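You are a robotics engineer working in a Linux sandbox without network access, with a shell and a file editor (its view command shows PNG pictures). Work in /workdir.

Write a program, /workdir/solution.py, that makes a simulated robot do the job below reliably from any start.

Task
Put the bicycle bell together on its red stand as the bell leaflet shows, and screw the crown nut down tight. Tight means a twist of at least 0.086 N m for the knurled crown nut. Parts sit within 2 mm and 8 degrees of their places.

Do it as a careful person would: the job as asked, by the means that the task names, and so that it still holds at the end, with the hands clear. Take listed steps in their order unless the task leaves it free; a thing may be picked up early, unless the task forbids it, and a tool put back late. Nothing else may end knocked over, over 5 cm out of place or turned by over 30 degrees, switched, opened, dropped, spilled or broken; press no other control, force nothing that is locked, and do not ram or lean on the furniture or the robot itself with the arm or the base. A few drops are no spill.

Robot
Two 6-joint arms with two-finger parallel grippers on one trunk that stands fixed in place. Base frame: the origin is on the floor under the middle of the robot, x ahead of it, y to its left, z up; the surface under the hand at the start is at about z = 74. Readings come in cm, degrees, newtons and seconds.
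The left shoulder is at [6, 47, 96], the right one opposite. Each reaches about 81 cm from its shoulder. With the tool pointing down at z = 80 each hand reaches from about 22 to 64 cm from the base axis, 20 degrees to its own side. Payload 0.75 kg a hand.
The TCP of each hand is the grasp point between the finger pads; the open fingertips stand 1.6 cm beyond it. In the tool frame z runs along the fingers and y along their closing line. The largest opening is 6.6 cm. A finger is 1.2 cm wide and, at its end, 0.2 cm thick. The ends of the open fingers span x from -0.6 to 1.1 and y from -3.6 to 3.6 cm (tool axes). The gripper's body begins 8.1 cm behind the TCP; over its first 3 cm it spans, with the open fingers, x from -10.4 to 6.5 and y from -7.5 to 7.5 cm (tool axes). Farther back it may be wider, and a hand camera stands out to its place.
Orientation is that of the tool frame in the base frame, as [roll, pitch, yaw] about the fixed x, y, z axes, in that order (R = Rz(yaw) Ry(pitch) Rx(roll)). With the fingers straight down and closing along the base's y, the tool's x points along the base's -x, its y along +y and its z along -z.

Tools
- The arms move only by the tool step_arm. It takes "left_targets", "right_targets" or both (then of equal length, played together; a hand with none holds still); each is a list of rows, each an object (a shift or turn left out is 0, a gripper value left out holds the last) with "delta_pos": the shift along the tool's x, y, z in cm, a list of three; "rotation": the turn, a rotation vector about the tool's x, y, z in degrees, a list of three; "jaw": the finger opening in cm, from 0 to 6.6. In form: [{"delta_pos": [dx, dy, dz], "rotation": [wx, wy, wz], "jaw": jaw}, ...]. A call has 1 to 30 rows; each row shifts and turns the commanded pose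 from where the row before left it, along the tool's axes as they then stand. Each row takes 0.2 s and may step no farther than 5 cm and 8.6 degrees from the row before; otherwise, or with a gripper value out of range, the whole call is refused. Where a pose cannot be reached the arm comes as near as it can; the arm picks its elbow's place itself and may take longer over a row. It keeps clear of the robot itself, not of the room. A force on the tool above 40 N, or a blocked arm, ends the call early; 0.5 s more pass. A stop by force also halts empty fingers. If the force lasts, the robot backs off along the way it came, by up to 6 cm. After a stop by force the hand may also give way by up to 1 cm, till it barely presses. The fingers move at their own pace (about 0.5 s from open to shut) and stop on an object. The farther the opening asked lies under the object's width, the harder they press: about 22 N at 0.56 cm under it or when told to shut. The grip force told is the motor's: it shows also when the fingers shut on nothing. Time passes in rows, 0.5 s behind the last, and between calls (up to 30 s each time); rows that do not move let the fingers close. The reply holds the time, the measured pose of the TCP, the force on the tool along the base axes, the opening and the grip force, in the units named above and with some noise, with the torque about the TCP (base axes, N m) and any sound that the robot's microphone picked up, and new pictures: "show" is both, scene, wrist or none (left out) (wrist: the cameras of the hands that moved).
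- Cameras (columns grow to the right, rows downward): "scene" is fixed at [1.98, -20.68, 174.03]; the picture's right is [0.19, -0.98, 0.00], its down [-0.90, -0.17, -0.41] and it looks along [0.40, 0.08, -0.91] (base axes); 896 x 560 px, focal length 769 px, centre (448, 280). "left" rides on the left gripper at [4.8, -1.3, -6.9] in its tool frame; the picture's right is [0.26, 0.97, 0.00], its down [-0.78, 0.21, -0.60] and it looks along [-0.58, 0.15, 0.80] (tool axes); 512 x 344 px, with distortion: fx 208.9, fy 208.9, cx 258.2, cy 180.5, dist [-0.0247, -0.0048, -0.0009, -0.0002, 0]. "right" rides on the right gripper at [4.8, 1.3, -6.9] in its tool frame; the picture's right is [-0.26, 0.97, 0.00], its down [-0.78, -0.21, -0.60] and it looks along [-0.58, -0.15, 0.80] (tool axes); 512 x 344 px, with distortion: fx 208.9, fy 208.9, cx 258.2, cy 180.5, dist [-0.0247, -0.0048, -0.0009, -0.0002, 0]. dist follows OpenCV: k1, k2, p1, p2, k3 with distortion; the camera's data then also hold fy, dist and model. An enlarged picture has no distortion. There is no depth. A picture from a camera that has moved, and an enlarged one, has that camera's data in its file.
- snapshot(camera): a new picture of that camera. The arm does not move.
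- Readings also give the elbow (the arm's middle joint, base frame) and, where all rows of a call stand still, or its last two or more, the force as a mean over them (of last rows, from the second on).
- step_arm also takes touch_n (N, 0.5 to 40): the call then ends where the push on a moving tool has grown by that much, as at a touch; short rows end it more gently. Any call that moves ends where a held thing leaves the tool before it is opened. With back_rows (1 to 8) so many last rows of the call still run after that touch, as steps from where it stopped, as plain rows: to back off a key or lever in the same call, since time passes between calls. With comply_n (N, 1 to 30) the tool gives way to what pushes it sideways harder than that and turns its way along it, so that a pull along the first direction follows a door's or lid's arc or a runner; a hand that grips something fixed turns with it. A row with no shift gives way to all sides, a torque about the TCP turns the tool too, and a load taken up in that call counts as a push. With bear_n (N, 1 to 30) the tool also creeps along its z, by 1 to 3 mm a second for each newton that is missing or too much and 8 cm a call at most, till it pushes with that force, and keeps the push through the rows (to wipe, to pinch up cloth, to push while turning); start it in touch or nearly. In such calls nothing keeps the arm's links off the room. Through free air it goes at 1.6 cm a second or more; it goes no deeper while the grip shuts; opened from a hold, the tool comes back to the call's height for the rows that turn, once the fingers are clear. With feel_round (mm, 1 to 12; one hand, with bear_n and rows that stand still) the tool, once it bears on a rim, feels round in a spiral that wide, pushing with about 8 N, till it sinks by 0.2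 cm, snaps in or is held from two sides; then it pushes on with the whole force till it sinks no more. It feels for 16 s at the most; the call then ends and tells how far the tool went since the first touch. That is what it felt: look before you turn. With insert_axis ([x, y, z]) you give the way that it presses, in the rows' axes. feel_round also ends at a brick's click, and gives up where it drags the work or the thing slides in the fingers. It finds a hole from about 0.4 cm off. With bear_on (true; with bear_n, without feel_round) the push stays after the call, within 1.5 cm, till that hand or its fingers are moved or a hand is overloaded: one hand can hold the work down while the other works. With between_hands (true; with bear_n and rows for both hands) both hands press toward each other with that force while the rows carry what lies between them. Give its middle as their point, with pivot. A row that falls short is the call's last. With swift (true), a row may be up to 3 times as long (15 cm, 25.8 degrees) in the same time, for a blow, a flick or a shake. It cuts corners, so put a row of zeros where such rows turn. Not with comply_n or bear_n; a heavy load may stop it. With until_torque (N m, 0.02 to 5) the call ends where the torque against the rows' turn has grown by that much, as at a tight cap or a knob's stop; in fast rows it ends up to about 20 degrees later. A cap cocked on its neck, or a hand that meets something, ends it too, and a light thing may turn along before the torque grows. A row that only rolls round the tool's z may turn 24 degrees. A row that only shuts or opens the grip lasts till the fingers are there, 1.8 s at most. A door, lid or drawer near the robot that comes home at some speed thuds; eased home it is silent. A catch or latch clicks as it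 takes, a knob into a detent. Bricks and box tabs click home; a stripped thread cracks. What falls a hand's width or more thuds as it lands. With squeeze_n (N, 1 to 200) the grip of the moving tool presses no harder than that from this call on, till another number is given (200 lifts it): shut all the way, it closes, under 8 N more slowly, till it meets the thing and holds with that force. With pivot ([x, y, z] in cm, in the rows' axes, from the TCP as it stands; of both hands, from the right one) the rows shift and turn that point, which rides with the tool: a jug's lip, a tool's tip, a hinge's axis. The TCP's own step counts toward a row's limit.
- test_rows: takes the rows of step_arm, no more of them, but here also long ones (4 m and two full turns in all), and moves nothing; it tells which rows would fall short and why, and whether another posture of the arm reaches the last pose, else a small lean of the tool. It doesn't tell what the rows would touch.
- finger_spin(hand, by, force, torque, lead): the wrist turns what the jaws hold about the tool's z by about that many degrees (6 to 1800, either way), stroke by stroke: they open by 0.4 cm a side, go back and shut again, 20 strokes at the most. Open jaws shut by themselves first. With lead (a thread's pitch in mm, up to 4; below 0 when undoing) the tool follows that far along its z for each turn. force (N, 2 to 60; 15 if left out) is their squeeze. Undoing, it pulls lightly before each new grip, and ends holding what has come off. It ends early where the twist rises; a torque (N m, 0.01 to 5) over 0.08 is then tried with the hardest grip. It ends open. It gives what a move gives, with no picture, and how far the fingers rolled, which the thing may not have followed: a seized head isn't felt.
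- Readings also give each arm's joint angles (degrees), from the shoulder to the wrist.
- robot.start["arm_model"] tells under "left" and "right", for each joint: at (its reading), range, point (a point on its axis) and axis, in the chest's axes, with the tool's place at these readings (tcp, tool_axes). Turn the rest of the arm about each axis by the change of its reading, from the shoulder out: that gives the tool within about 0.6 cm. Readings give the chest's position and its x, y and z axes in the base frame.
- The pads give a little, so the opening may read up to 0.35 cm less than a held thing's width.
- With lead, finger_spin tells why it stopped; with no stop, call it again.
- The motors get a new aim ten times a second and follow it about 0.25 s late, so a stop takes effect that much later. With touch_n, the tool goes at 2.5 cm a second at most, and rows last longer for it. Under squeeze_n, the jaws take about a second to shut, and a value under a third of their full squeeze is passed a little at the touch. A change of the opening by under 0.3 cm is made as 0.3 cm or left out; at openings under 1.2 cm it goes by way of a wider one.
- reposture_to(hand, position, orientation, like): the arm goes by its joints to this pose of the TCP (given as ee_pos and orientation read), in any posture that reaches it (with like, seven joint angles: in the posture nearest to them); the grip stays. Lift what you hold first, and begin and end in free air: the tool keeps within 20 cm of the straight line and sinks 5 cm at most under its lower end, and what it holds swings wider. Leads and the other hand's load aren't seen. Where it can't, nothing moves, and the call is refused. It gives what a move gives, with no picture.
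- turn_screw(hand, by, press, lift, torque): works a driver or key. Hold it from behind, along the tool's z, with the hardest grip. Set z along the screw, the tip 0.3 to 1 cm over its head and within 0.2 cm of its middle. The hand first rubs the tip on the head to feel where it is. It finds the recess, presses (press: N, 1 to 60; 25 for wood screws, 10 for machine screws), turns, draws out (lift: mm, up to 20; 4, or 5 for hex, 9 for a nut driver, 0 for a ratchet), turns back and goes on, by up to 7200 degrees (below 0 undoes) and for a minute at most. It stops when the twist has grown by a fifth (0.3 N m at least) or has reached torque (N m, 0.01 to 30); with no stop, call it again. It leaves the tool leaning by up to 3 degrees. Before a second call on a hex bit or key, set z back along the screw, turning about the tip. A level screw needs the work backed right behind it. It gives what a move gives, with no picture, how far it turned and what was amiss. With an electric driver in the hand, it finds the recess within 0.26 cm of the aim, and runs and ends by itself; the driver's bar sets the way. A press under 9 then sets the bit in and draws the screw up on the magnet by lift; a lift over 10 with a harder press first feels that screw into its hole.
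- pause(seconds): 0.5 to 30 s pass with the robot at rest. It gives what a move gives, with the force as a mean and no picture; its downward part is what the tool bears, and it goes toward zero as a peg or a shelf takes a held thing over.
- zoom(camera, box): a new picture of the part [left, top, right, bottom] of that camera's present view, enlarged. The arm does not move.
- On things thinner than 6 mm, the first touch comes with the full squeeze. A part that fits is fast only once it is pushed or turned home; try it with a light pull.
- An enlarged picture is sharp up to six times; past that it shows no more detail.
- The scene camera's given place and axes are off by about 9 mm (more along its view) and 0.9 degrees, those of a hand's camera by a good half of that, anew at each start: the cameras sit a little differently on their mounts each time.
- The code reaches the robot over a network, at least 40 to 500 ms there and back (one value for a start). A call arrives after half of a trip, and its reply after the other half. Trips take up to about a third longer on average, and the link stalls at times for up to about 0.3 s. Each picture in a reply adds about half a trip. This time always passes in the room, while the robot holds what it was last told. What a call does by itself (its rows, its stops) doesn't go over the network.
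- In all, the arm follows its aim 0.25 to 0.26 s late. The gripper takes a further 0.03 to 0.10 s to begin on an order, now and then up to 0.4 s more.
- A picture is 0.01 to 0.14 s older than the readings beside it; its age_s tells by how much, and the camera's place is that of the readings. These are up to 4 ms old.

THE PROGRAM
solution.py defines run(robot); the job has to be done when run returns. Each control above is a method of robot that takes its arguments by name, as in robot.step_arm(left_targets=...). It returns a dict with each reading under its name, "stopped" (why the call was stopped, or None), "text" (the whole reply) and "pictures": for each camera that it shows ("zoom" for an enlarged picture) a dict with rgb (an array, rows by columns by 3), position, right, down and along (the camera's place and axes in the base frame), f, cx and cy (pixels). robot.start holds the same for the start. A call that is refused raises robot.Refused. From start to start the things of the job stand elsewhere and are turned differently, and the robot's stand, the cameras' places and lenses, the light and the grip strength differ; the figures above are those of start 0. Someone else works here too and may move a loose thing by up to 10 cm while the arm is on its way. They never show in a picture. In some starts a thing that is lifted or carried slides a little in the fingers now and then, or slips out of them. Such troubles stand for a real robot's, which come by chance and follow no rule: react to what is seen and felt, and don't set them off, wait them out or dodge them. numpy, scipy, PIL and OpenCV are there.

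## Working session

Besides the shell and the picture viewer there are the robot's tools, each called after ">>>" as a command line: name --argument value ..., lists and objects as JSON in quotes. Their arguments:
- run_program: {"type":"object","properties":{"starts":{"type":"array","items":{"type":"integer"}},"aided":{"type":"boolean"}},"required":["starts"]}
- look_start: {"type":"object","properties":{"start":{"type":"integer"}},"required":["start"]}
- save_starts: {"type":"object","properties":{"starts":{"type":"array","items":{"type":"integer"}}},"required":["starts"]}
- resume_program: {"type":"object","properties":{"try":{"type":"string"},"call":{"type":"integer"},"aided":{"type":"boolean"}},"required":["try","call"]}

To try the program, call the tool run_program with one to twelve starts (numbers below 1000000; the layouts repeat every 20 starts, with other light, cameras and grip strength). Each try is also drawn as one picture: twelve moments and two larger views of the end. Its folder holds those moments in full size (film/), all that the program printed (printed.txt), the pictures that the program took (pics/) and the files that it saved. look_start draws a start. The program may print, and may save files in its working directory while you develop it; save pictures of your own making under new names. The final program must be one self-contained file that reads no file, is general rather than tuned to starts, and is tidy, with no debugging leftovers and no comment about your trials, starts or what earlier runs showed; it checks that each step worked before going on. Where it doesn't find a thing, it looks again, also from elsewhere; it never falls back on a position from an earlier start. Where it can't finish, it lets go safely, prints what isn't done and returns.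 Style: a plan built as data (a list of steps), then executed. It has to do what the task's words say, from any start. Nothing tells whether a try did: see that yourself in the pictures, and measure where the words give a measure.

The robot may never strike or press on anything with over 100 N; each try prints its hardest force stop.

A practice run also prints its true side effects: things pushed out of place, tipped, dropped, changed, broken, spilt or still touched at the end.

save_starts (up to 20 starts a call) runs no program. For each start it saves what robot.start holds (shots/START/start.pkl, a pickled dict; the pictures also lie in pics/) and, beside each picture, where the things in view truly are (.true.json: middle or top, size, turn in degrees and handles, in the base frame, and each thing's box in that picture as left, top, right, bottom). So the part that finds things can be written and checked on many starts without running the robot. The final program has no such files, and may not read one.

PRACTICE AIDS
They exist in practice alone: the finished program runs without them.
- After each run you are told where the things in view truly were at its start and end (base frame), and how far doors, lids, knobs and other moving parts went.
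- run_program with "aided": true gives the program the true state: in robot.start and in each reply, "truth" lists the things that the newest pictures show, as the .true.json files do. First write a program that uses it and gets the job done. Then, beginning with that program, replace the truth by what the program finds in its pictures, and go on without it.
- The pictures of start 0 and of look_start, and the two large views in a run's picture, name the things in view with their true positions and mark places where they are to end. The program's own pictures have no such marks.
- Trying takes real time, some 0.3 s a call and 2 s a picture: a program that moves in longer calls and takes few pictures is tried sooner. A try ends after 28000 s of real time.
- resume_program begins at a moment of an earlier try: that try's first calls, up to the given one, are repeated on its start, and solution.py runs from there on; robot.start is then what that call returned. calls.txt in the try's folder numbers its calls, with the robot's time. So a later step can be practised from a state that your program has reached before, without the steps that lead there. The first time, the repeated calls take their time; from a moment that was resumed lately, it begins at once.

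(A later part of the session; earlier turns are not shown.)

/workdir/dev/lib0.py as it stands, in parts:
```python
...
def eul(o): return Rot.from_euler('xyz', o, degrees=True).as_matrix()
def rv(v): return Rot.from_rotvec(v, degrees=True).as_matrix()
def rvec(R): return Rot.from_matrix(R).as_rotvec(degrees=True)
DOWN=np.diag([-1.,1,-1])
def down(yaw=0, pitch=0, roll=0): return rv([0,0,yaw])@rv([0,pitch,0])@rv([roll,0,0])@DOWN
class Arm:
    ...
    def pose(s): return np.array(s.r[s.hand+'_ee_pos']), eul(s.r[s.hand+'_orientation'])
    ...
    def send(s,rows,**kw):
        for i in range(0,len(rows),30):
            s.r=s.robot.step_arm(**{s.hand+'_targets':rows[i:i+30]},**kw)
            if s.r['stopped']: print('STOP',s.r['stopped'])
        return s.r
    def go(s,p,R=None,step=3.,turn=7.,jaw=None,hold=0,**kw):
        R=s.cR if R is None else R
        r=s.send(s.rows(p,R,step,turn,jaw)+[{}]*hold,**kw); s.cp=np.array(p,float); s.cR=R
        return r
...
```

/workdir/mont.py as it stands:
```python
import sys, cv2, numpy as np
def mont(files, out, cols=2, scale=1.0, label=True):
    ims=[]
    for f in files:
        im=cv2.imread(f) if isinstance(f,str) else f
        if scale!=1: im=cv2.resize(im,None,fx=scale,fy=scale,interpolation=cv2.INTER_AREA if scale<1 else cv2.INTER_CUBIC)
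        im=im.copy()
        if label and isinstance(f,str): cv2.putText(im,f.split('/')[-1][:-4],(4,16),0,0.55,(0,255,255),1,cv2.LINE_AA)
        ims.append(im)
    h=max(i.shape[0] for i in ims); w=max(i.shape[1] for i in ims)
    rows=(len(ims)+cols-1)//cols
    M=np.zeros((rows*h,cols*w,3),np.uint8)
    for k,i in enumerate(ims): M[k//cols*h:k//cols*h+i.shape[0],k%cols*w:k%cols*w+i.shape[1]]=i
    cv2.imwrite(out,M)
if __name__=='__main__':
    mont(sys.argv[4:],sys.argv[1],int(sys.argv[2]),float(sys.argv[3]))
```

```bash
cd /workdir; grep -v "^\[{" runs/004_start0/printed.txt | cut -c1-190 | head -90; python3 mont.py pics/a.png 2 1 runs/004_start0/{n0,z0,z1,z2,z3,z4}.png
```

```text
zero t=0.9 cmd [ 31.3  -16.57 104.09] err [ 0.04 -0.04  0.  ] rot [-0.1 -0.1  0. ] F [1.1, 0.3, 1.5] w 6.6 q [50.3, 7.5, 0.0, 84.3, -0.2, 88.9, 50.4]
zero t=1.8 cmd [ 31.3  -16.57 104.09] err [ 0.03 -0.04 -0.01] rot [-0.1 -0.1  0. ] F [0.6, 0.5, 0.3] w 6.6 q [50.3, 7.5, 0.0, 84.3, -0.2, 88.9, 50.4]
zero t=2.8 cmd [ 31.3  -16.57 104.09] err [ 0.03 -0.03 -0.01] rot [-0.1 -0.1  0. ] F [1.1, 1.1, 0.1] w 6.6 q [50.3, 7.5, 0.0, 84.3, -0.2, 88.9, 50.4]
t: 2.8
left_ee_pos: [37.05, 19.33, 101.08]
left_orientation: [179.6, -0.5, -180.0]
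left_contact_force: [-1.9, 0.4, -1.1]
left_mean force: [-1.62, 1.41, -1.15]
left_moment: [-0.01, -0.13, 0.02]
left_width: 6.6
left_grip_force: 0.1
left_joint angles: [41.7, 11.9, 0.0, 84.0, 0.1, 84.8, 41.6]
left_elbow: [15.01, 38.99, 124.11]
right_ee_pos: [31.33, -16.6, 104.08]
right_orientation: [-179.4, -0.2, 179.8]
right_contact_force: [1.1, 1.1, 0.1]
right_mean force: [0.96, 0.6, 0.62]
right_moment: [0.04, 0.06, 0.02]
right_width: 6.6
right_grip_force: 0.1
right_joint angles: [50.3, 7.5, 0.0, 84.3, -0.2, 88.9, 50.4]
right_elbow: [12.3, -39.51, 124.99]
right joints allow a turn about the tool's z of: [120.0, -220.0]
chest position: [-0.03, -0.0, 96.0]
chest axes: [[1.0, 0.0, 0.0], [0.0, 1.0, 0.0], [0.0, 0.0, 1.0]]
dict_keys(['stopped', 'text', 't', 'left_ee_pos', 'left_orientation', 'left_contact_force', 'left_mean force', 'left_moment', 'left_width', 'left_grip_force', 'left_joint angles', 'left_elbo
go t=5.2 cmd [44. -4. 90.] err [-0.09 -0.04  0.17] rot [-0.2    0.001 -0.3  ] F [-14.5, -15.2, -3.2] w 6.6 q [48.6, 52.3, 0.0, 36.8, -0.1, 91.1, 48.9]
zero t=6.2 cmd [44. -4. 90.] err [-0.08 -0.02  0.17] rot [-0.2    0.001 -0.3  ] F [-8.7, -9.3, -0.5] w 6.6 q [48.6, 52.3, 0.0, 36.7, -0.1, 91.2, 48.9]
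zero t=7.1 cmd [44. -4. 90.] err [-0.07 -0.01  0.17] rot [-0.2    0.001 -0.3  ] F [-7.8, -8.3, -1.4] w 6.6 q [48.6, 52.3, 0.0, 36.7, -0.1, 91.1, 48.9]
zero t=8.0 cmd [44. -4. 90.] err [-0.06 -0.01  0.17] rot [-0.2    0.001 -0.3  ] F [-8.3, -8.6, -0.4] w 6.6 q [48.6, 52.3, 0.0, 36.7, -0.1, 91.1, 48.9]
s t=10.4 cmd [44.1 -4.  90. ] err [-0.12 -0.04  0.13] rot [-0.1  0.  -0.3] F [-12.9, -14.9, -2.2] w 6.6 q [48.6, 52.4, 0.0, 36.7, -0.1, 91.1, 48.8]
s t=11.4 cmd [44.2 -4.  90. ] err [-0.1   0.03  0.18] rot [-0.  -0.1 -0.4] F [-14.9, -16.9, -3.3] w 6.6 q [48.5, 52.7, 0.0, 36.0, -0.1, 91.3, 48.8]
s t=12.3 cmd [44.3 -4.  90. ] err [-0.03  0.07  0.25] rot [-0.  -0.1 -0.4] F [-14.2, -15.8, -2.1] w 6.6 q [48.4, 53.2, 0.0, 34.8, -0.1, 91.9, 48.7]
s t=13.2 cmd [44.4 -4.  90. ] err [-0.08  0.11  0.3 ] rot [-0.  -0.1 -0.4] F [-15.4, -16.7, -3.5] w 6.6 q [48.4, 53.5, 0.0, 34.2, -0.1, 92.2, 48.7]
s t=14.2 cmd [44.5 -4.  90. ] err [-0.02  0.07  0.21] rot [-0.  -0.1 -0.4] F [-14.9, -16.0, -3.5] w 6.6 q [48.2, 53.9, 0.0, 33.6, -0.1, 92.5, 48.6]
s t=15.2 cmd [44.6 -4.  90. ] err [-0.07  0.11  0.23] rot [-0.  -0.1 -0.4] F [-15.7, -17.2, -3.0] w 6.6 q [48.2, 54.3, 0.0, 32.8, 0.0, 92.9, 48.6]
s t=16.1 cmd [44.7 -4.  90. ] err [-0.03  0.07  0.28] rot [-0.  -0.1 -0.4] F [-14.6, -16.2, -4.4] w 6.6 q [48.1, 54.7, 0.0, 32.0, 0.0, 93.3, 48.4]
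s t=17.1 cmd [44.8 -4.  90. ] err [-0.08  0.11  0.23] rot [-0.  -0.1 -0.4] F [-14.6, -15.9, -3.5] w 6.6 q [48.1, 55.0, 0.0, 31.5, 0.0, 93.5, 48.4]
s t=18.0 cmd [44.7 -4.  90. ] err [0.03 0.12 0.25] rot [-0.  -0.1 -0.4] F [-14.9, -15.3, -2.9] w 6.6 q [48.1, 55.0, 0.0, 31.4, 0.0, 93.5, 48.4]
s t=18.9 cmd [44.6 -4.  90. ] err [0.13 0.07 0.01] rot [-0.2    0.001 -0.4  ] F [7.4, 6.0, 3.7] w 6.6 q [48.1, 55.2, 0.0, 31.5, 0.0, 93.5, 48.4]
s t=19.9 cmd [44.5 -4.  90. ] err [ 0.1  -0.02 -0.44] rot [-0.599  0.402 -0.398] F [8.3, 10.2, 4.4] w 6.6 q [48.1, 55.3, 0.0, 32.2, 0.0, 93.3, 48.4]
s t=20.9 cmd [44.4 -4.  90. ] err [ 0.19 -0.02 -0.47] rot [-0.599  0.402 -0.398] F [8.5, 9.3, 2.5] w 6.6 q [48.1, 55.3, 0.0, 32.2, 0.0, 93.2, 48.4]
s t=21.8 cmd [44.3 -4.  90. ] err [ 0.16 -0.1  -1.02] rot [-0.998  0.803 -0.293] F [13.3, 14.4, 2.8] w 6.6 q [48.1, 55.4, 0.0, 33.1, 0.0, 92.8, 48.4]
s t=22.8 cmd [44.2 -4.  90. ] err [ 0.15 -0.1  -1.33] rot [-1.198  1.002 -0.19 ] F [14.6, 14.9, 1.1] w 6.6 q [48.2, 55.5, 0.0, 33.5, 0.0, 92.5, 48.4]
s t=23.8 cmd [44.1 -4.  90. ] err [ 0.15 -0.19 -1.75] rot [-1.498  1.303 -0.183] F [15.9, 16.9, 0.1] w 6.6 q [48.2, 55.5, 0.0, 34.3, 0.0, 92.2, 48.4]
s t=24.7 cmd [44. -4. 90.] err [ 0.06 -0.16 -1.96] rot [-1.696  1.404 -0.279] F [17.1, 19.6, 0.3] w 6.6 q [48.4, 55.4, 0.0, 34.9, 0.0, 91.9, 48.6]
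s t=25.7 cmd [44.  -3.9 90. ] err [ 0.04 -0.25 -1.92] rot [-1.596  1.404 -0.28 ] F [5.6, 4.2, -3.8] w 6.6 q [48.4, 55.2, 0.0, 35.1, 0.0, 91.8, 48.6]
s t=26.6 cmd [44.  -3.8 90. ] err [ 0.   -0.22 -1.75] rot [-1.497  1.204 -0.284] F [-3.2, -5.1, -5.5] w 6.6 q [48.5, 55.2, 0.0, 34.9, 0.0, 91.9, 48.7]
s t=27.6 cmd [44.  -3.7 90. ] err [ 0.01 -0.32 -1.7 ] rot [-1.397  1.204 -0.285] F [-4.2, -4.7, -4.9] w 6.6 q [48.5, 55.1, 0.0, 34.8, 0.0, 91.9, 48.7]
s t=28.5 cmd [44.  -3.6 90. ] err [ 0.18 -0.16 -0.74] rot [-0.699  0.502 -0.297] F [-10.4, -11.0, -4.0] w 6.6 q [48.6, 54.9, 0.0, 33.4, 0.0, 92.5, 48.8]
s t=29.5 cmd [44.  -3.5 90. ] err [ 0.22 -0.05  0.07] rot [-0.1  0.  -0.3] F [-13.5, -16.6, -3.2] w 6.6 q [48.7, 54.8, 0.0, 32.2, 0.0, 93.1, 48.9]
s t=30.4 cmd [44.  -3.4 90. ] err [ 0.24 -0.06  0.23] rot [-0.  -0.1 -0.3] F [-15.2, -18.3, -3.5] w 6.6 q [48.7, 55.0, 0.0, 31.4, 0.0, 93.5, 49.0]
s t=31.3 cmd [44.  -3.3 90. ] err [ 0.22 -0.09  0.27] rot [-0.  -0.1 -0.3] F [-14.6, -17.8, -4.0] w 6.6 q [48.8, 55.2, 0.0, 30.9, 0.0, 93.8, 49.0]
s t=32.3 cmd [44.  -3.2 90. ] err [ 0.22 -0.06  0.31] rot [-0.  -0.1 -0.3] F [-14.4, -18.0, -3.6] w 6.6 q [48.9, 55.9, 0.0, 29.6, 0.0, 94.5, 49.1]
s t=33.2 cmd [44.  -3.3 90. ] err [ 0.16 -0.   -0.18] rot [-0.299  0.201 -0.299] F [8.0, 9.3, 3.6] w 6.6 q [48.9, 56.1, 0.0, 30.0, 0.0, 94.3, 49.1]
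s t=34.2 cmd [44.  -3.4 90. ] err [ 0.13  0.04 -0.41] rot [-0.499  0.401 -0.198] F [8.4, 10.6, 2.8] w 6.6 q [48.9, 56.2, 0.0, 30.3, 0.0, 94.2, 49.1]
s t=35.1 cmd [44.  -3.5 90. ] err [-0.03 -0.05 -1.31] rot [-1.197  1.003 -0.29 ] F [8.5, 10.4, -0.7] w 6.6 q [48.9, 56.3, 0.0, 31.8, 0.0, 93.5, 49.1]
s t=36.1 cmd [44.  -3.6 90. ] err [-0.16 -0.08 -1.97] rot [-1.696  1.404 -0.279] F [17.2, 20.1, 1.4] w 6.6 q [48.9, 56.5, 0.0, 32.8, 0.0, 92.9, 49.1]
s t=37.0 cmd [44.  -3.7 90. ] err [-0.19 -0.02 -1.9 ] rot [-1.696  1.404 -0.279] F [16.8, 19.6, 1.4] w 6.6 q [48.9, 56.2, 0.0, 33.3, 0.0, 92.8, 49.1]
s t=38.0 cmd [44.  -3.8 90. ] err [-0.19  0.07 -1.89] rot [-1.696  1.404 -0.279] F [16.5, 18.5, 0.7] w 6.6 q [48.9, 56.1, 0.0, 33.3, 0.0, 92.7, 49.1]
s t=38.9 cmd [44.  -3.9 90. ] err [-0.14  0.02 -1.86] rot [-1.595  1.405 -0.38 ] F [15.9, 19.3, 0.9] w 6.6 q [48.7, 55.7, 0.0, 34.2, 0.0, 92.3, 49.0]
s t=39.9 cmd [44. -4. 90.] err [-0.16 -0.04 -1.83] rot [-1.595  1.405 -0.38 ] F [14.7, 18.3, 0.4] w 6.6 q [48.6, 55.0, 0.0, 35.4, 0.0, 91.8, 49.0]
s t=40.8 cmd [44.  -4.  90.1] err [-0.17 -0.07 -1.85] rot [-1.595  1.305 -0.382] F [15.9, 19.3, 1.1] w 6.6 q [48.6, 54.9, 0.0, 35.4, 0.0, 91.8, 48.9]
s t=41.8 cmd [44.  -4.  90.2] err [-0.16 -0.09 -1.8 ] rot [-1.495  1.305 -0.383] F [-3.9, -4.1, -5.1] w 6.6 q [48.6, 54.7, 0.0, 35.5, 0.0, 91.8, 48.9]
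s t=42.7 cmd [44.  -4.  90.3] err [-0.08 -0.03 -1.49] rot [-1.296  1.104 -0.387] F [-5.9, -6.6, -4.1] w 6.6 q [48.6, 54.6, 0.0, 34.9, 0.0, 92.2, 48.9]
s t=43.7 cmd [44.  -4.  90.4] err [-0.07 -0.03 -1.55] rot [-1.296  1.104 -0.387] F [-1.4, -2.1, -3.7] w 6.6 q [48.6, 54.6, 0.0, 34.8, 0.0, 92.3, 48.9]
s t=44.6 cmd [44.  -4.  90.5] err [-0.04 -0.07 -1.6 ] rot [-1.296  1.104 -0.387] F [4.0, 4.7, -2.9] w 6.6 q [48.5, 54.6, 0.0, 34.7, 0.0, 92.4, 48.9]
s t=45.6 cmd [44.  -4.  90.6] err [-0.08 -0.11 -1.58] rot [-1.296  1.104 -0.387] F [-5.0, -6.1, -5.2] w 6.6 q [48.5, 54.5, 0.0, 34.7, 0.0, 92.6, 48.9]
s t=46.8 cmd [44.  -4.  90.7] err [ 0.   -0.02 -1.27] rot [-1.097  0.904 -0.391] F [8.1, 9.1, 0.4] w 6.6 q [48.5, 54.5, 0.0, 33.9, 0.0, 93.1, 48.9]
s t=47.7 cmd [44.  -4.  90.8] err [-0.01 -0.04 -1.36] rot [-1.097  0.904 -0.391] F [-2.1, -1.7, -3.2] w 6.6 q [48.5, 54.4, 0.0, 34.0, 0.0, 93.0, 48.9]
s t=48.7 cmd [44.  -4.  90.7] err [ 0.01 -0.03 -1.23] rot [-1.097  0.904 -0.391] F [7.2, 8.2, 0.6] w 6.6 q [48.5, 54.5, 0.0, 33.9, 0.0, 93.1, 48.9]
s t=49.6 cmd [44.  -4.  90.6] err [ 0.03 -0.01 -1.14] rot [-0.997  0.803 -0.393] F [12.8, 13.8, 2.4] w 6.6 q [48.5, 54.5, 0.0, 33.9, 0.0, 93.0, 48.9]
s t=50.6 cmd [44.  -4.  90.5] err [ 0.03 -0.02 -1.04] rot [-0.997  0.803 -0.393] F [11.1, 13.5, 2.2] w 6.6 q [48.5, 54.5, 0.0, 33.9, 0.0, 93.0, 48.9]
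s t=51.5 cmd [44.  -4.  90.4] err [-0.04 -0.12 -1.53] rot [-1.396  1.105 -0.387] F [15.2, 17.7, 1.5] w 6.6 q [48.5, 54.6, 0.0, 34.9, 0.0, 92.3, 48.9]
s t=52.5 cmd [44.  -4.  90.3] err [-0.06 -0.14 -1.45] rot [-1.396  1.205 -0.385] F [-2.4, -1.7, -2.4] w 6.6 q [48.5, 54.5, 0.0, 35.1, 0.0, 92.2, 48.9]
s t=53.5 cmd [44.  -4.  90.2] err [-0.02 -0.11 -1.32] rot [-1.296  1.104 -0.387] F [8.6, 8.7, 0.0] w 6.6 q [48.5, 54.5, 0.0, 35.0, 0.0, 92.2, 48.9]
s t=54.4 cmd [44.  -4.  90.1] err [-0.01 -0.07 -1.42] rot [-1.296  1.104 -0.387] F [13.9, 15.4, 1.2] w 6.6 q [48.5, 54.5, 0.0, 35.3, 0.0, 91.8, 48.9]
s t=55.4 cmd [44. -4. 90.] err [-0.06 -0.14 -1.65] rot [-1.396  1.205 -0.385] F [14.0, 16.3, 1.5] w 6.6 q [48.5, 54.6, 0.0, 35.9, 0.0, 91.4, 48.9]
 t=57.3 cmd [44. -4. 90.] err [-0.08 -0.15 -1.95] rot [-1.399  1.201 -0.085] F [14.9, 17.4, 0.3] w 1.47 q [48.5, 54.4, 0.0, 36.8, 0.0, 90.6, 48.6]
 t=59.4 cmd [44. -4. 90.] err [-0.09 -0.16 -1.91] rot [-1.299  1.101 -0.088] F [12.4, 14.2, 0.2] w 0.0 q [48.5, 54.3, 0.0, 36.9, 0.0, 90.6, 48.6]
t: 59.4
left_ee_pos: [37.09, 19.34, 101.11]
left_orientation: [179.6, -0.6, -180.0]
left_contact_force: [0.5, 0.4, -0.1]
left_mean force: [-0.1, 0.11, -0.3]
left_moment: [0.0, -0.04, 0.0]
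left_width: 6.6
left_grip_force: 0.1
left_joint angles: [41.6, 11.9, 0.0, 83.9, 0.2, 85.0, 41.5]
left_elbow: [15.01, 38.99, 124.11]
```

View /workdir/pics/a.png

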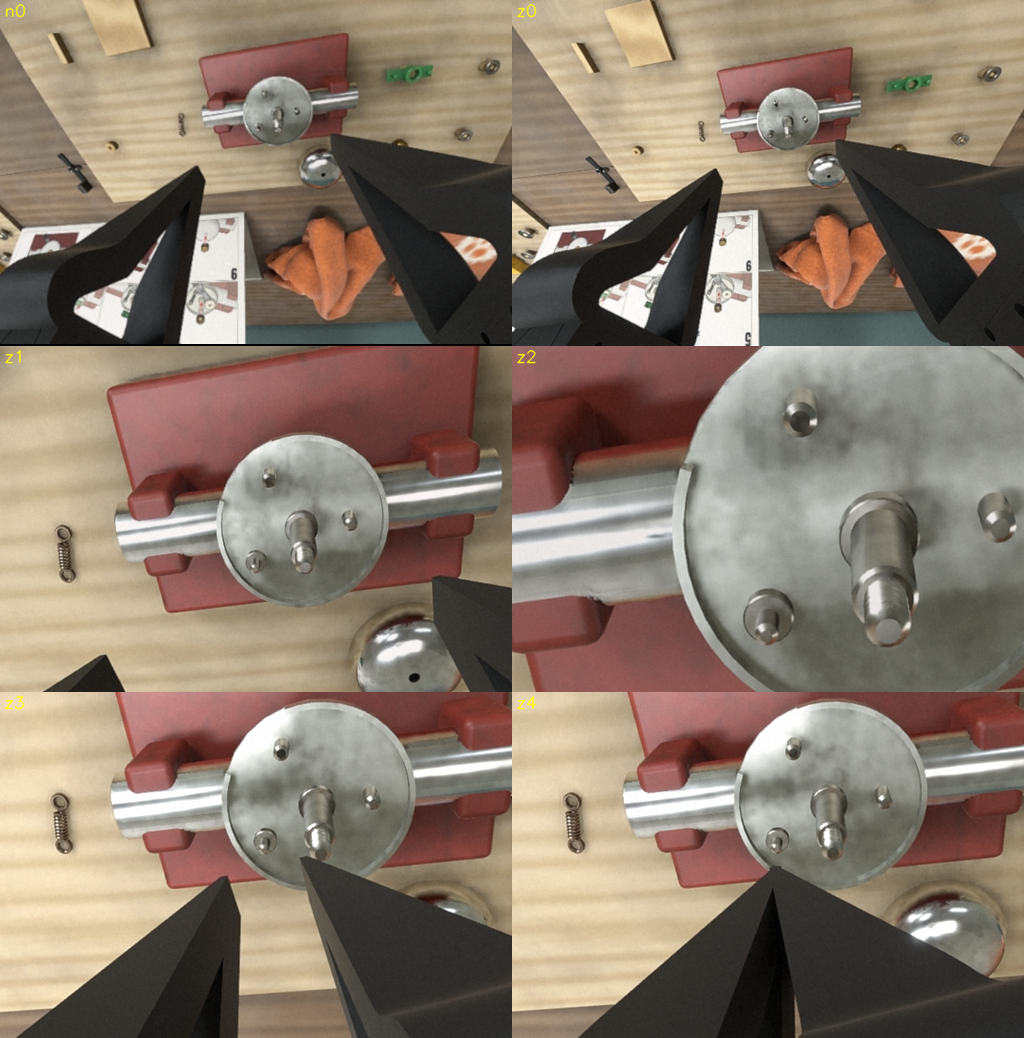

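```bash
cd /workdir; cat > dev/kin.py <<'EOF'
class Kin:
    def __init__(s,start,hand):
        m=start['arm_model'][hand]; use=[0,1,3,4,5,6]; o=np.array(start['chest position'])
        s.at=np.array(m['at'])[use]; s.pt=np.array(m['point'])[use]+o; s.ax=np.array(m['axis'])[use]; s.ax/=np.linalg.norm(s.ax,axis=1)[:,None]
        s.range=np.array(m['range'])[use]
        s.tcp=np.array(m['tcp'])+o; U,_,V=np.linalg.svd(np.array(m['tool_axes']).T); s.R=U@V
    def fk(s,q,jac=False):
        R=np.eye(3); t=np.zeros(3); A=[];P=[]
        for j in range(6):
            A.append(R@s.ax[j]); P.append(R@s.pt[j]+t)
            Q=rv(s.ax[j]*(q[j]-s.at[j])); t=t+R@(s.pt[j]-Q@s.pt[j]); R=R@Q
        p=R@s.tcp+t
        if not jac: return p,R@s.R
        A=np.array(A);P=np.array(P)
        return p,R@s.R,np.vstack([np.cross(A,p-P).T*np.pi/180,A.T])
    def ik(s,p,R,q):
        q=np.array(q,float)
        for i in range(40):
            a,B,J=s.fk(q,True); e=np.r_[p-a,rvec(R@B.T)]
            d=np.linalg.solve(J.T@J+1e-6*np.eye(6),J.T@e); q+=d*min(1,15/max(np.abs(d).max(),1e-9))
            if np.abs(d).max()<1e-5: break
        return q
    def joints(s,r,hand):
        q0=np.array(r[hand+'_joint angles'])[[0,1,3,4,5,6]]; p=np.array(r[hand+'_ee_pos']); R=eul(r[hand+'_orientation'])
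        a,B,J=s.fk(q0,True); W=np.array([100,100,100,30,30,30.])
        A=np.vstack([J*W[:,None],30*np.eye(6)]); b=np.r_[np.r_[p-a,rvec(R@B.T)]*W,np.zeros(6)]
        return q0+np.linalg.lstsq(A,b,rcond=None)[0]
EOF
cat > an1.py <<'EOF'
exec(open('dev/lib0.py').read()); exec(open('dev/kin.py').read())
import re
st=pickle.load(open('shots/0/start.pkl','rb')); K=Kin(st,'right')
for l in open('runs/004_start0/printed.txt'):
    if ' cmd ' not in l: continue
    g=[np.array([float(x) for x in s.replace(',',' ').split()]) for s in re.findall(r'\[([^\]]*)\]',l)]
    c,e,r,F,q=g; q=q[[0,1,3,4,5,6]]
    if c[0]<40: continue
    qc=K.ik(c,DOWN,q); a,B=K.fk(q); qm=K.ik(c+e,rv(r)@DOWN,q)
    print(c,'qc',qc.round(2),'d',(q-qc).round(2),'fkerr',(a-c-e).round(2),F[0])
EOF
python3 an1.py
```

```text
[44. -4. 90.] qc [48.5  52.45 36.77  0.03 90.81 48.45] d [ 0.1  -0.15  0.03 -0.13  0.29  0.45] fkerr [-0.01  0.   -0.03] -14.5
[44. -4. 90.] qc [48.5  52.45 36.77  0.03 90.81 48.45] d [ 0.1  -0.15 -0.07 -0.13  0.39  0.45] fkerr [-0.02 -0.02  0.02] -8.7
[44. -4. 90.] qc [48.5  52.45 36.77  0.03 90.81 48.45] d [ 0.1  -0.15 -0.07 -0.13  0.29  0.45] fkerr [-0.01 -0.    0.02] -7.8
[44. -4. 90.] qc [48.5  52.45 36.77  0.03 90.81 48.45] d [ 0.1  -0.15 -0.07 -0.13  0.29  0.45] fkerr [-0.02 -0.    0.02] -8.3
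[44.1 -4.  90. ] qc [48.43 52.74 36.21  0.03 91.07 48.38] d [ 0.17 -0.34  0.49 -0.13  0.03  0.42] fkerr [-0.07  0.02 -0.04] -12.9
[44.2 -4.  90. ] qc [48.35 53.04 35.64  0.03 91.35 48.31] d [ 0.15 -0.34  0.36 -0.13 -0.05  0.49] fkerr [-0.02 -0.01 -0.02] -14.9
[44.3 -4.  90. ] qc [48.28 53.35 35.06  0.03 91.63 48.23] d [ 0.12 -0.15 -0.26 -0.13  0.27  0.47] fkerr [-0.02 -0.01  0.03] -14.2
[44.4 -4.  90. ] qc [48.2  53.66 34.46  0.03 91.91 48.16] d [ 0.2  -0.16 -0.26 -0.13  0.29  0.54] fkerr [-0.03 -0.01 -0.01] -15.4
[44.5 -4.  90. ] qc [48.13 53.98 33.84  0.03 92.21 48.08] d [ 0.07 -0.08 -0.24 -0.13  0.29  0.52] fkerr [-0.01 -0.06 -0.  ] -14.9
[44.6 -4.  90. ] qc [48.06 54.31 33.21  0.03 92.52 48.01] d [ 0.14 -0.01 -0.41 -0.03  0.38  0.59] fkerr [-0.03 -0.02 -0.01] -15.7
[44.7 -4.  90. ] qc [47.98 54.65 32.55  0.03 92.83 47.94] d [ 0.12  0.05 -0.55 -0.03  0.47  0.46] fkerr [-0.04  0.01 -0.04] -14.6
[44.8 -4.  90. ] qc [47.91 55.   31.88  0.03 93.16 47.86] d [ 0.19  0.   -0.38 -0.03  0.34  0.54] fkerr [-0.06  0.01 -0.04] -14.6
[44.7 -4.  90. ] qc [47.98 54.65 32.55  0.03 92.83 47.94] d [ 0.12  0.35 -1.15 -0.03  0.67  0.46] fkerr [-0.04  0.03 -0.  ] -14.9
[44.6 -4.  90. ] qc [48.06 54.31 33.21  0.03 92.52 48.01] d [ 0.04  0.89 -1.71 -0.03  0.98  0.39] fkerr [-0.08  0.04 -0.02] 7.4
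[44.5 -4.  90. ] qc [48.13 53.98 33.84  0.03 92.21 48.08] d [-0.03  1.32 -1.64 -0.03  1.09  0.32] fkerr [-0.06  0.   -0.03] 8.3
[44.4 -4.  90. ] qc [48.2  53.66 34.46  0.03 91.91 48.16] d [-0.1   1.64 -2.26 -0.03  1.29  0.24] fkerr [-0.03  0.03 -0.  ] 8.5
[44.3 -4.  90. ] qc [48.28 53.35 35.06  0.03 91.63 48.23] d [-0.18  2.05 -1.96 -0.03  1.17  0.17] fkerr [-0.01 -0.02 -0.02] 13.3
[44.2 -4.  90. ] qc [48.35 53.04 35.64  0.03 91.35 48.31] d [-0.15  2.46 -2.14 -0.03  1.15  0.09] fkerr [-0.    0.02 -0.02] 14.6
[44.1 -4.  90. ] qc [48.43 52.74 36.21  0.03 91.07 48.38] d [-0.23  2.76 -1.91 -0.03  1.13  0.02] fkerr [-0.02 -0.02 -0.02] 15.9
[44. -4. 90.] qc [48.5  52.45 36.77  0.03 90.81 48.45] d [-0.1   2.95 -1.87 -0.03  1.09  0.15] fkerr [-0.04  0.02 -0.02] 17.1
[44.  -3.9 90. ] qc [48.57 52.78 36.14  0.03 91.11 48.52] d [-0.17  2.42 -1.04 -0.03  0.69  0.08] fkerr [-0.02  0.    0.04] 5.6
[44.  -3.8 90. ] qc [48.63 53.12 35.49  0.03 91.42 48.59] d [-0.13  2.08 -0.59 -0.03  0.48  0.11] fkerr [-0.03 -0.04 -0.03] -3.2
[44.  -3.7 90. ] qc [48.7  53.47 34.83  0.03 91.74 48.65] d [-0.2   1.63 -0.03 -0.03  0.16  0.05] fkerr [-0.01 -0.    0.08] -4.2
[44.  -3.6 90. ] qc [48.76 53.82 34.14  0.03 92.07 48.72] d [-0.16  1.08 -0.74 -0.03  0.43  0.08] fkerr [-0.06  0.02  0.04] -10.4
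[44.  -3.5 90. ] qc [48.83 54.19 33.44  0.03 92.4  48.78] d [-0.13  0.61 -1.24 -0.03  0.7   0.12] fkerr [-0.05  0.03 -0.04] -13.5
[44.  -3.4 90. ] qc [48.89 54.57 32.7   0.03 92.76 48.85] d [-0.19  0.43 -1.3  -0.03  0.74  0.15] fkerr [-0.01  0.01  0.02] -15.2
[44.  -3.3 90. ] qc [48.96 54.96 31.95  0.03 93.12 48.91] d [-0.16  0.24 -1.05 -0.03  0.68  0.09] fkerr [-0.04  0.03  0.04] -14.6
[44.  -3.2 90. ] qc [49.02 55.37 31.16  0.03 93.5  48.98] d [-0.12  0.53 -1.56 -0.03  1.    0.12] fkerr [-0.06  0.03 -0.03] -14.4
[44.  -3.3 90. ] qc [48.96 54.96 31.95  0.03 93.12 48.91] d [-0.06  1.14 -1.95 -0.03  1.18  0.19] fkerr [-0.05  0.02  0.04] 8.0
[44.  -3.4 90. ] qc [48.89 54.57 32.7   0.03 92.76 48.85] d [ 0.01  1.63 -2.4  -0.03  1.44  0.25] fkerr [-0.07  0.02  0.02] 8.4
[44.  -3.5 90. ] qc [48.83 54.19 33.44  0.03 92.4  48.78] d [ 0.07  2.11 -1.64 -0.03  1.1   0.32] fkerr [-0.07  0.02  0.04] 8.5
[44.  -3.6 90. ] qc [48.76 53.82 34.14  0.03 92.07 48.72] d [ 0.14  2.68 -1.34 -0.03  0.83  0.38] fkerr [-0.04  0.04 -0.02] 17.2
[44.  -3.7 90. ] qc [48.7  53.47 34.83  0.03 91.74 48.65] d [ 0.2   2.73 -1.53 -0.03  1.06  0.45] fkerr [-0.08  0.01 -0.05] 16.8
[44.  -3.8 90. ] qc [48.63 53.12 35.49  0.03 91.42 48.59] d [ 0.27  2.98 -2.19 -0.03  1.28  0.51] fkerr [-0.04  0.05  0.04] 16.5
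[44.  -3.9 90. ] qc [48.57 52.78 36.14  0.03 91.11 48.52] d [ 0.13  2.92 -1.94 -0.03  1.19  0.48] fkerr [-0.02 -0.02 -0.05] 15.9
[44. -4. 90.] qc [48.5  52.45 36.77  0.03 90.81 48.45] d [ 0.1   2.55 -1.37 -0.03  0.99  0.55] fkerr [-0.02 -0.04 -0.  ] 14.7
[44.  -4.  90.1] qc [48.5  52.46 36.57  0.03 91.   48.45] d [ 0.1   2.44 -1.17 -0.03  0.8   0.45] fkerr [-0.    0.    0.02] 15.9
[44.  -4.  90.2] qc [48.5  52.47 36.36  0.03 91.2  48.45] d [ 0.1   2.23 -0.86 -0.03  0.6   0.45] fkerr [-0.02  0.02  0.02] -3.9
[44.  -4.  90.3] qc [48.5  52.48 36.15  0.03 91.4  48.46] d [ 0.1   2.12 -1.25 -0.03  0.8   0.44] fkerr [-0.05  0.02  0.02] -5.9
[44.  -4.  90.4] qc [48.5  52.49 35.94  0.03 91.6  48.46] d [ 0.1   2.11 -1.14 -0.03  0.7   0.44] fkerr [-0.06  0.02  0.03] -1.4
[44.  -4.  90.5] qc [48.5  52.5  35.72  0.03 91.81 48.46] d [-0.    2.1  -1.02 -0.03  0.59  0.44] fkerr [-0.01 -0.01  0.03] 4.0
[44.  -4.  90.6] qc [48.5  52.52 35.5   0.03 92.01 48.46] d [-0.    1.98 -0.8  -0.03  0.59  0.44] fkerr [-0.01 -0.01  0.01] -5.0
[44.  -4.  90.7] qc [48.5  52.53 35.28  0.03 92.22 48.46] d [-0.    1.97 -1.38 -0.03  0.88  0.44] fkerr [-0.03 -0.03  0.02] 8.1
[44.  -4.  90.8] qc [48.5  52.55 35.05  0.03 92.43 48.46] d [-0.    1.85 -1.05 -0.03  0.57  0.44] fkerr [-0.01  0.    0.06] -2.1
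[44.  -4.  90.7] qc [48.5  52.53 35.28  0.03 92.22 48.46] d [-0.    1.97 -1.38 -0.03  0.88  0.44] fkerr [-0.04 -0.02 -0.02] 7.2
[44.  -4.  90.6] qc [48.5  52.52 35.5   0.03 92.01 48.46] d [-0.    1.98 -1.6  -0.03  0.99  0.44] fkerr [-0.03 -0.01 -0.01] 12.8
[44.  -4.  90.5] qc [48.5  52.5  35.72  0.03 91.81 48.46] d [-0.    2.   -1.82 -0.03  1.19  0.44] fkerr [-0.03 -0.   -0.01] 11.1
[44.  -4.  90.4] qc [48.5  52.49 35.94  0.03 91.6  48.46] d [-0.    2.11 -1.04 -0.03  0.7   0.44] fkerr [-0.03  0.02 -0.04] 15.2
[44.  -4.  90.3] qc [48.5  52.48 36.15  0.03 91.4  48.46] d [-0.    2.02 -1.05 -0.03  0.8   0.44] fkerr [-0.03  0.02 -0.02] -2.4
[44.  -4.  90.2] qc [48.5  52.47 36.36  0.03 91.2  48.45] d [-0.    2.03 -1.36 -0.03  1.    0.45] fkerr [-0.05  0.02 -0.  ] 8.6
[44.  -4.  90.1] qc [48.5  52.46 36.57  0.03 91.   48.45] d [-0.    2.04 -1.27 -0.03  0.8   0.45] fkerr [-0.03  0.    0.04] 13.9
[44. -4. 90.] qc [48.5  52.45 36.77  0.03 90.81 48.45] d [-0.    2.15 -0.87 -0.03  0.59  0.45] fkerr [-0.04  0.01 -0.04] 14.0
[44. -4. 90.] qc [48.5  52.45 36.77  0.03 90.81 48.45] d [-0.    1.95  0.03 -0.03 -0.21  0.15] fkerr [-0.03  0.01 -0.01] 14.9
[44. -4. 90.] qc [48.5  52.45 36.77  0.03 90.81 48.45] d [-0.    1.85  0.13 -0.03 -0.21  0.15] fkerr [-0.03  0.   -0.01] 12.4
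```

```bash
cd /workdir; cat > dev/e2.py <<'EOF'
def run(robot):
    a=Arm(robot,'right'); K=Kin(robot.start,'right')
    a.go([38,-8,90],down(45))
    q=K.ik(a.cp,a.cR,K.joints(a.r,'right'))
    L=[]
    for j,(st,n) in enumerate([(.05,12),(.2,18),(.15,14),(.15,10),(.15,10),(.15,10)]):
        for sg,m in ((1,n),(-1,2*n),(1,n)):
            for i in range(m):
                q[j]+=sg*st
                a.go(*K.fk(q))
                L.append((j,q.copy(),{k:v for k,v in a.r.items() if k not in ('pictures','text')}))
    pickle.dump(L,open('sys.pkl','wb'))
EOF
cat dev/lib0.py dev/kin.py dev/e2.py > solution.py
```

```text
(no output)
```

>>> run_program --starts '[0]'

```text
start 0: the program ran to its end; ended at 285 s after 297 calls; force stops 0; side effects: none; picture: runs/005_start0/film.png
truly, at the start (base frame, cm): thumb lever middle [50.6, -33.3, 74.7], turned 52.0 degrees; return spring middle [45.7, -14.9, 75.2], turned -16.0 degrees; white gear middle [35.5, 7.5, 75.9], turned -90.0 degrees; brass pinion middle [35.5, 15.0, 76.0], turned -90.0 degrees; green rotor middle [43.5, 8.5, 76.2], turned -90.0 degrees; striker ring middle [43.8, 16.0, 75.9], turned -90.0 degrees; striker ring middle [50.6, 16.0, 75.9], turned -90.0 degrees; chrome dome middle [53.1, 0.6, 76.0], turned -5.0 degrees; knurled crown nut middle [51.4, 9.5, 75.5], turned -136.0 degrees; bell stand middle [44.0, -4.0, 79.7], turned -90.0 degrees; bell board middle [43.0, -4.0, 75.1], turned -90.0 degrees; folded orange t-shirt middle [72.5, 24.2, 77.1], turned -89.0 degrees
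truly, at the end (base frame, cm): thumb lever middle [50.6, -33.3, 74.7], turned 52.0 degrees; return spring middle [45.7, -14.9, 75.2], turned -16.0 degrees; white gear middle [35.5, 7.5, 75.9], turned -90.0 degrees; brass pinion middle [35.5, 15.0, 76.0], turned -90.0 degrees; green rotor middle [43.5, 8.5, 76.2], turned -90.0 degrees; striker ring middle [43.8, 16.0, 75.9], turned -90.0 degrees; striker ring middle [50.6, 16.0, 75.9], turned -90.0 degrees; chrome dome middle [53.1, 0.6, 76.0], turned -5.0 degrees; knurled crown nut middle [51.4, 9.5, 75.5], turned -136.0 degrees; bell stand middle [44.0, -4.0, 79.7], turned -90.0 degrees; bell board middle [43.0, -4.0, 75.1], turned -90.0 degrees; orange t-shirt middle [73.7, 1.5, 76.6], its own corners (two of the hem, then the upper outer ends) [[71.4, 7.0, 74.6], [76.1, 4.5, 74.2], [70.3, 0.6, 74.1], [88.3, 1.7, 74.7]], the middle of its top edge [77.5, -2.4, 74.2], 20% lying open; bell leaflet middle [70.0, -31.5, 87.3], turned -90.0 degrees; folded orange t-shirt middle [72.5, 24.2, 77.1], turned -89.0 degrees
```

```bash
cd /workdir; cat > an2.py <<'EOF'
exec(open('dev/lib0.py').read()); exec(open('dev/kin.py').read())
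import sys
import matplotlib; matplotlib.use('Agg'); import matplotlib.pyplot as plt
st=pickle.load(open('shots/0/start.pkl','rb')); K=Kin(st,'right')
L=pickle.load(open(sys.argv[1]+'/sys.pkl','rb'))
J_=np.array([l[0] for l in L]); qc=np.array([l[1] for l in L]); q=np.array([K.joints(l[2],'right') for l in L])
tau=[]
for l,qq in zip(L,q):
    J=K.fk(qq,True)[2]; w=np.r_[np.array(l[2]['right_contact_force'])*0.01*180/np.pi, l[2]['right_moment']]; tau.append(J.T@w)
tau=np.array(tau)
f,ax=plt.subplots(4,6,figsize=(20,12))
for j in range(6):
    m=J_==j
    ax[0,j].plot(qc[m,j],q[m,j],'.-'); ax[0,j].grid()
    ax[1,j].plot(q[m,j]-qc[m,j],tau[m,j],'.-')
    ax[2,j].plot(q[:,j]-qc[:,j]); ax[3,j].plot(tau[:,j])
plt.tight_layout(); plt.savefig('pics/a.png',dpi=80)
EOF
python3 an2.py runs/005_start0
```

```text
Traceback (most recent call last):
  File "/workdir/an2.py", line 3, in <module>
    import matplotlib; matplotlib.use('Agg'); import matplotlib.pyplot as plt
    ^^^^^^^^^^^^^^^^^
ModuleNotFoundError: No module named 'matplotlib'
```

View /workdir/pics/a.png

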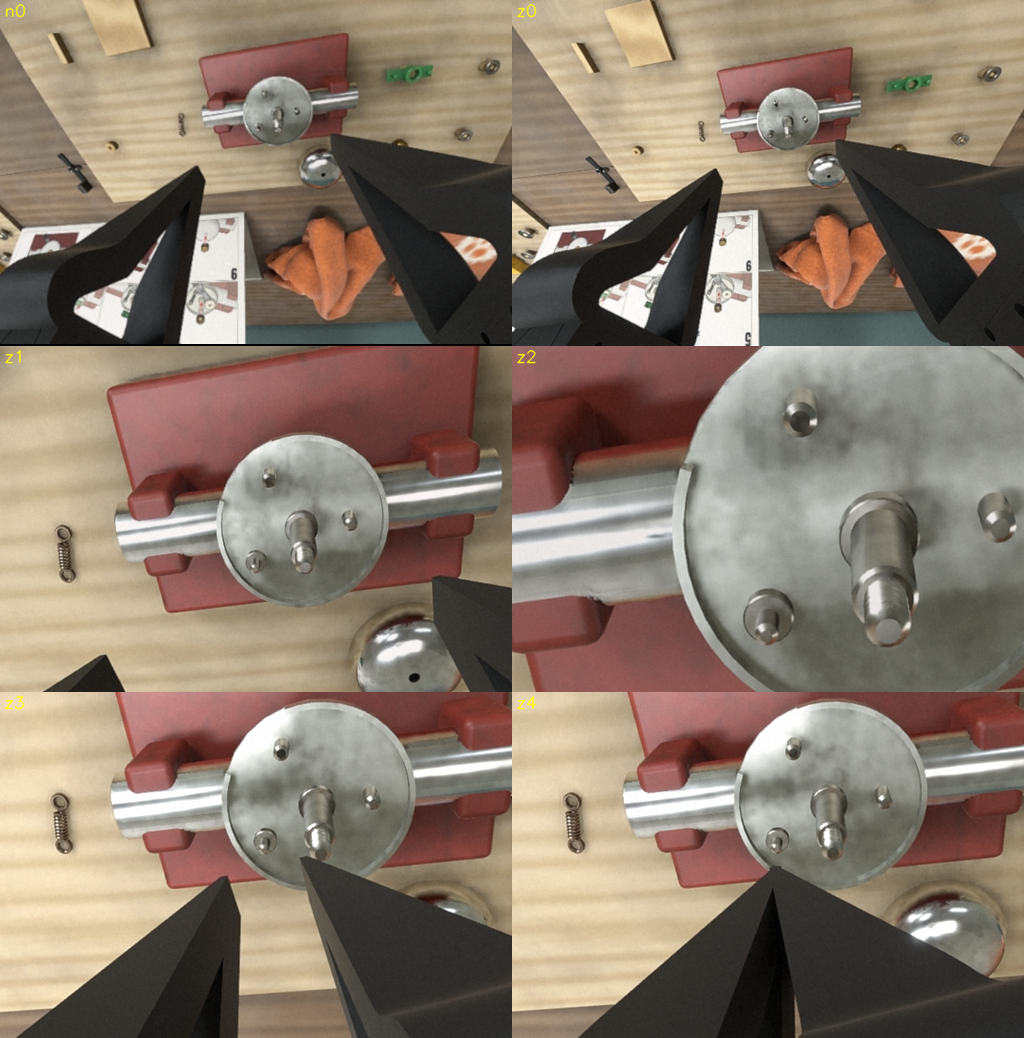

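```bash
cd /workdir; cat > plot.py <<'EOF'
import numpy as np, cv2
COL=[(200,0,0),(0,0,220),(0,150,0),(180,0,180),(0,140,200),(90,90,90)]
def panel(series,title='',w=300,h=230,line=True):
    im=np.full((h,w,3),255,np.uint8)
    S=[(np.arange(len(s)),np.asarray(s)) if not isinstance(s,tuple) else (np.asarray(s[0]),np.asarray(s[1])) for s in series]
    x0=min(s[0].min() for s in S);x1=max(s[0].max() for s in S)+1e-9;y0=min(s[1].min() for s in S);y1=max(s[1].max() for s in S)+1e-9
    T=lambda x,y:np.stack([42+(x-x0)/(x1-x0)*(w-50),h-18-(y-y0)/(y1-y0)*(h-36)],-1).astype(np.int32)
    for y in np.linspace(y0,y1,5):
        p=T(np.array([x0,x1]),np.array([y,y])); cv2.line(im,tuple(p[0]),tuple(p[1]),(225,225,225)); cv2.putText(im,'%.2f'%y,(0,p[0,1]+3),0,.35,(0,0,0))
    cv2.putText(im,'%.2f'%x0,(30,h-4),0,.35,(0,0,0)); cv2.putText(im,'%.2f'%x1,(w-45,h-4),0,.35,(0,0,0)); cv2.putText(im,title,(60,11),0,.4,(0,0,0))
    for s,c in zip(S,COL):
        P=T(*s)
        if line: cv2.polylines(im,[P],False,c,1,cv2.LINE_AA)
        for p in P: cv2.circle(im,tuple(p),1,c,-1)
    return im
def grid(rows,out): cv2.imwrite(out,np.vstack([np.hstack(r) for r in rows]))
EOF
python3 - <<'EOF'
s=open('/workdir/an2.py').read()
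s=s.replace("import matplotlib; matplotlib.use('Agg'); import matplotlib.pyplot as plt","from plot import *")
s=s[:s.index('f,ax=')]+'''
grid([[panel([(qc[J_==j,j],q[J_==j,j])],'q vs cmd') for j in range(6)],[panel([(q[J_==j,j]-qc[J_==j,j],tau[J_==j,j])],'tau vs err') for j in range(6)],[panel([q[:,j]-qc[:,j]],'err') for j in range(6)],[panel([tau[:,j]],'tau') for j in range(6)]],'pics/a.png')
'''
open('/workdir/an2.py','w').write(s)
EOF
python3 an2.py runs/005_start0
```

```text
(no output)
```

View /workdir/pics/a.png

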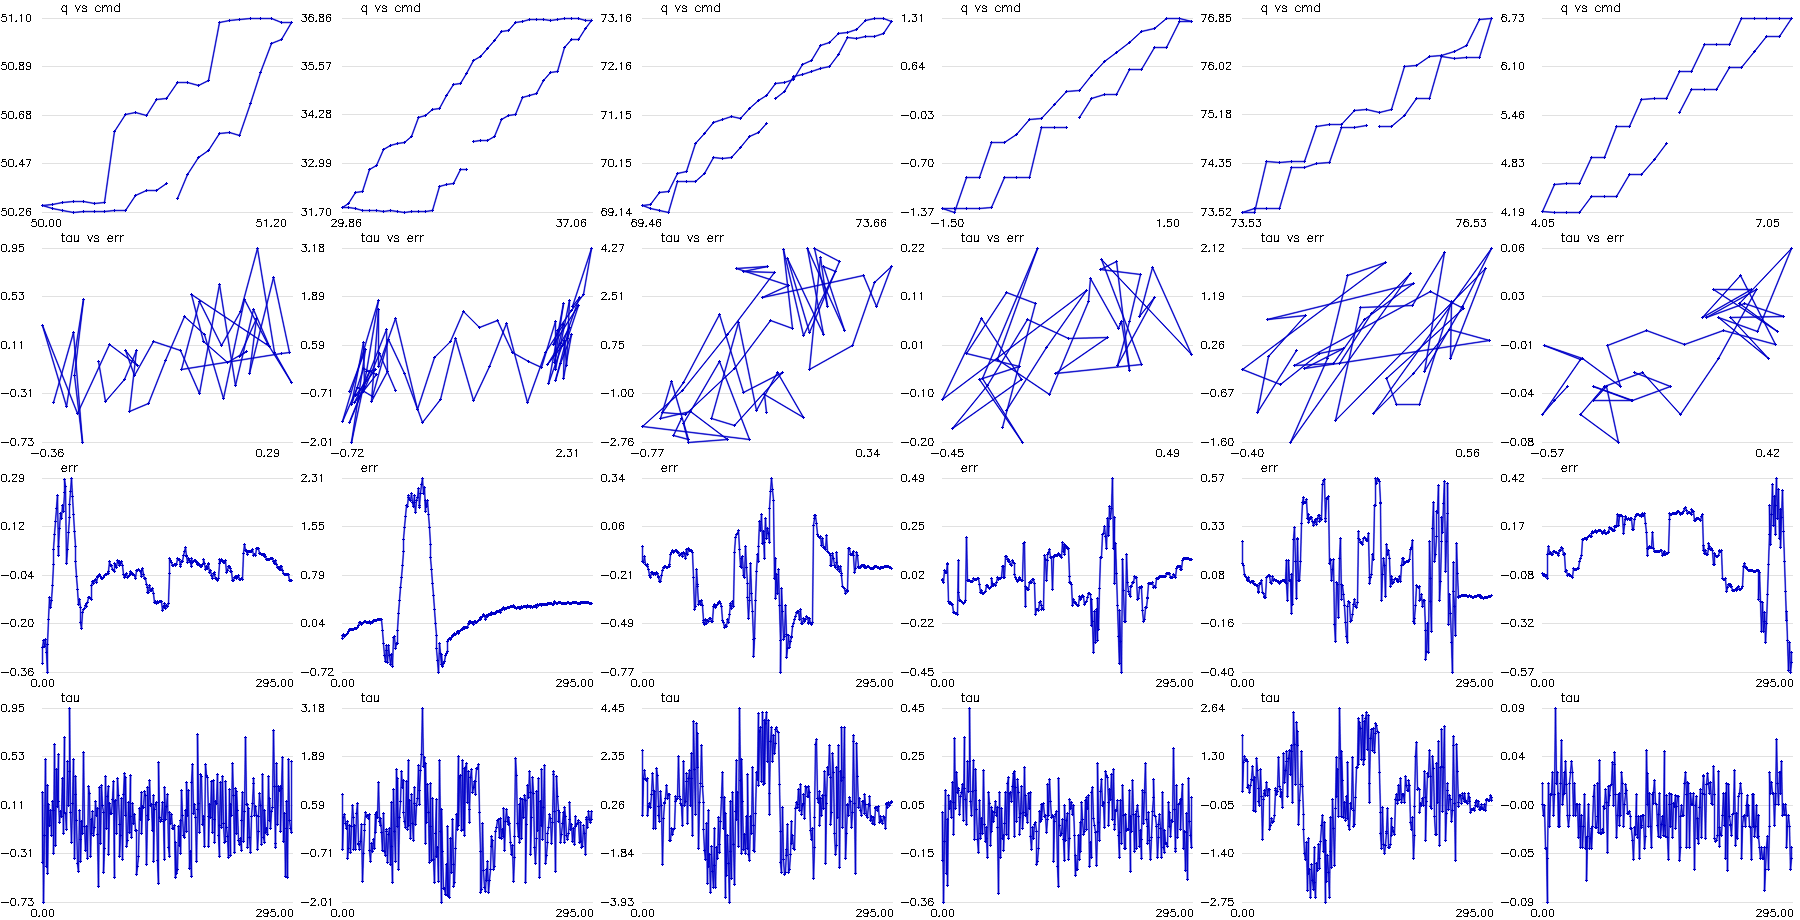

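```bash
cd /workdir; cat > dev/e3.py <<'EOF'
def path(a,K,qs,**kw):
    rows=[]
    for q in qs:
        p,R=K.fk(q); rows+=a.rows(p,R,4.9,8.5); a.cp,a.cR=p,R
    return a.send(rows,**kw)
def run(robot):
    a=Arm(robot,'right'); K=Kin(robot.start,'right')
    a.go([42,-6,90],down(45,-10))
    q0=K.ik(a.cp,a.cR,K.joints(a.r,'right')); print(q0)
    L=[]; rng=np.random.default_rng(0)
    D=np.array([1.5,-4,-2.5,2.5,2.5,2.5])
    styles={'fast':[1,1,0],'mid':[1,1,.66,.33,0],'slow':[1,1]+list(np.linspace(1,0,13)[1:]),'ease':[1,1,.6,.35,.2,.1,.05,.02,0],
       'osc':[1,-.85,.7,-.6,.5,-.42,.35,-.29,.24,-.2,.16,-.12,.08,-.04,0],'osc2':list(np.repeat([1,-.75,.55,-.4,.3,-.2,.12,-.06,0],2)),'neg':[-1,-1,-.66,-.33,0]}
    for name,s in styles.items():
        E=[];X=[]
        for i in range(10):
            q=q0+rng.uniform(-.3,.3,6)
            path(a,K,[q+D*x for x in s])
            qm=K.joints(a.r,'right'); E.append(qm-q); X.append(a.pose()[0]-a.cp)
        a.go(a.cp,hold=10)
        print(name,'mean',np.mean(E,0),'sd',np.std(E,0),'xyz sd',np.std(X,0),'creep',K.joints(a.r,'right')-qm)
EOF
cat dev/lib0.py dev/kin.py dev/e3.py > solution.py
```

```text
(no output)
```

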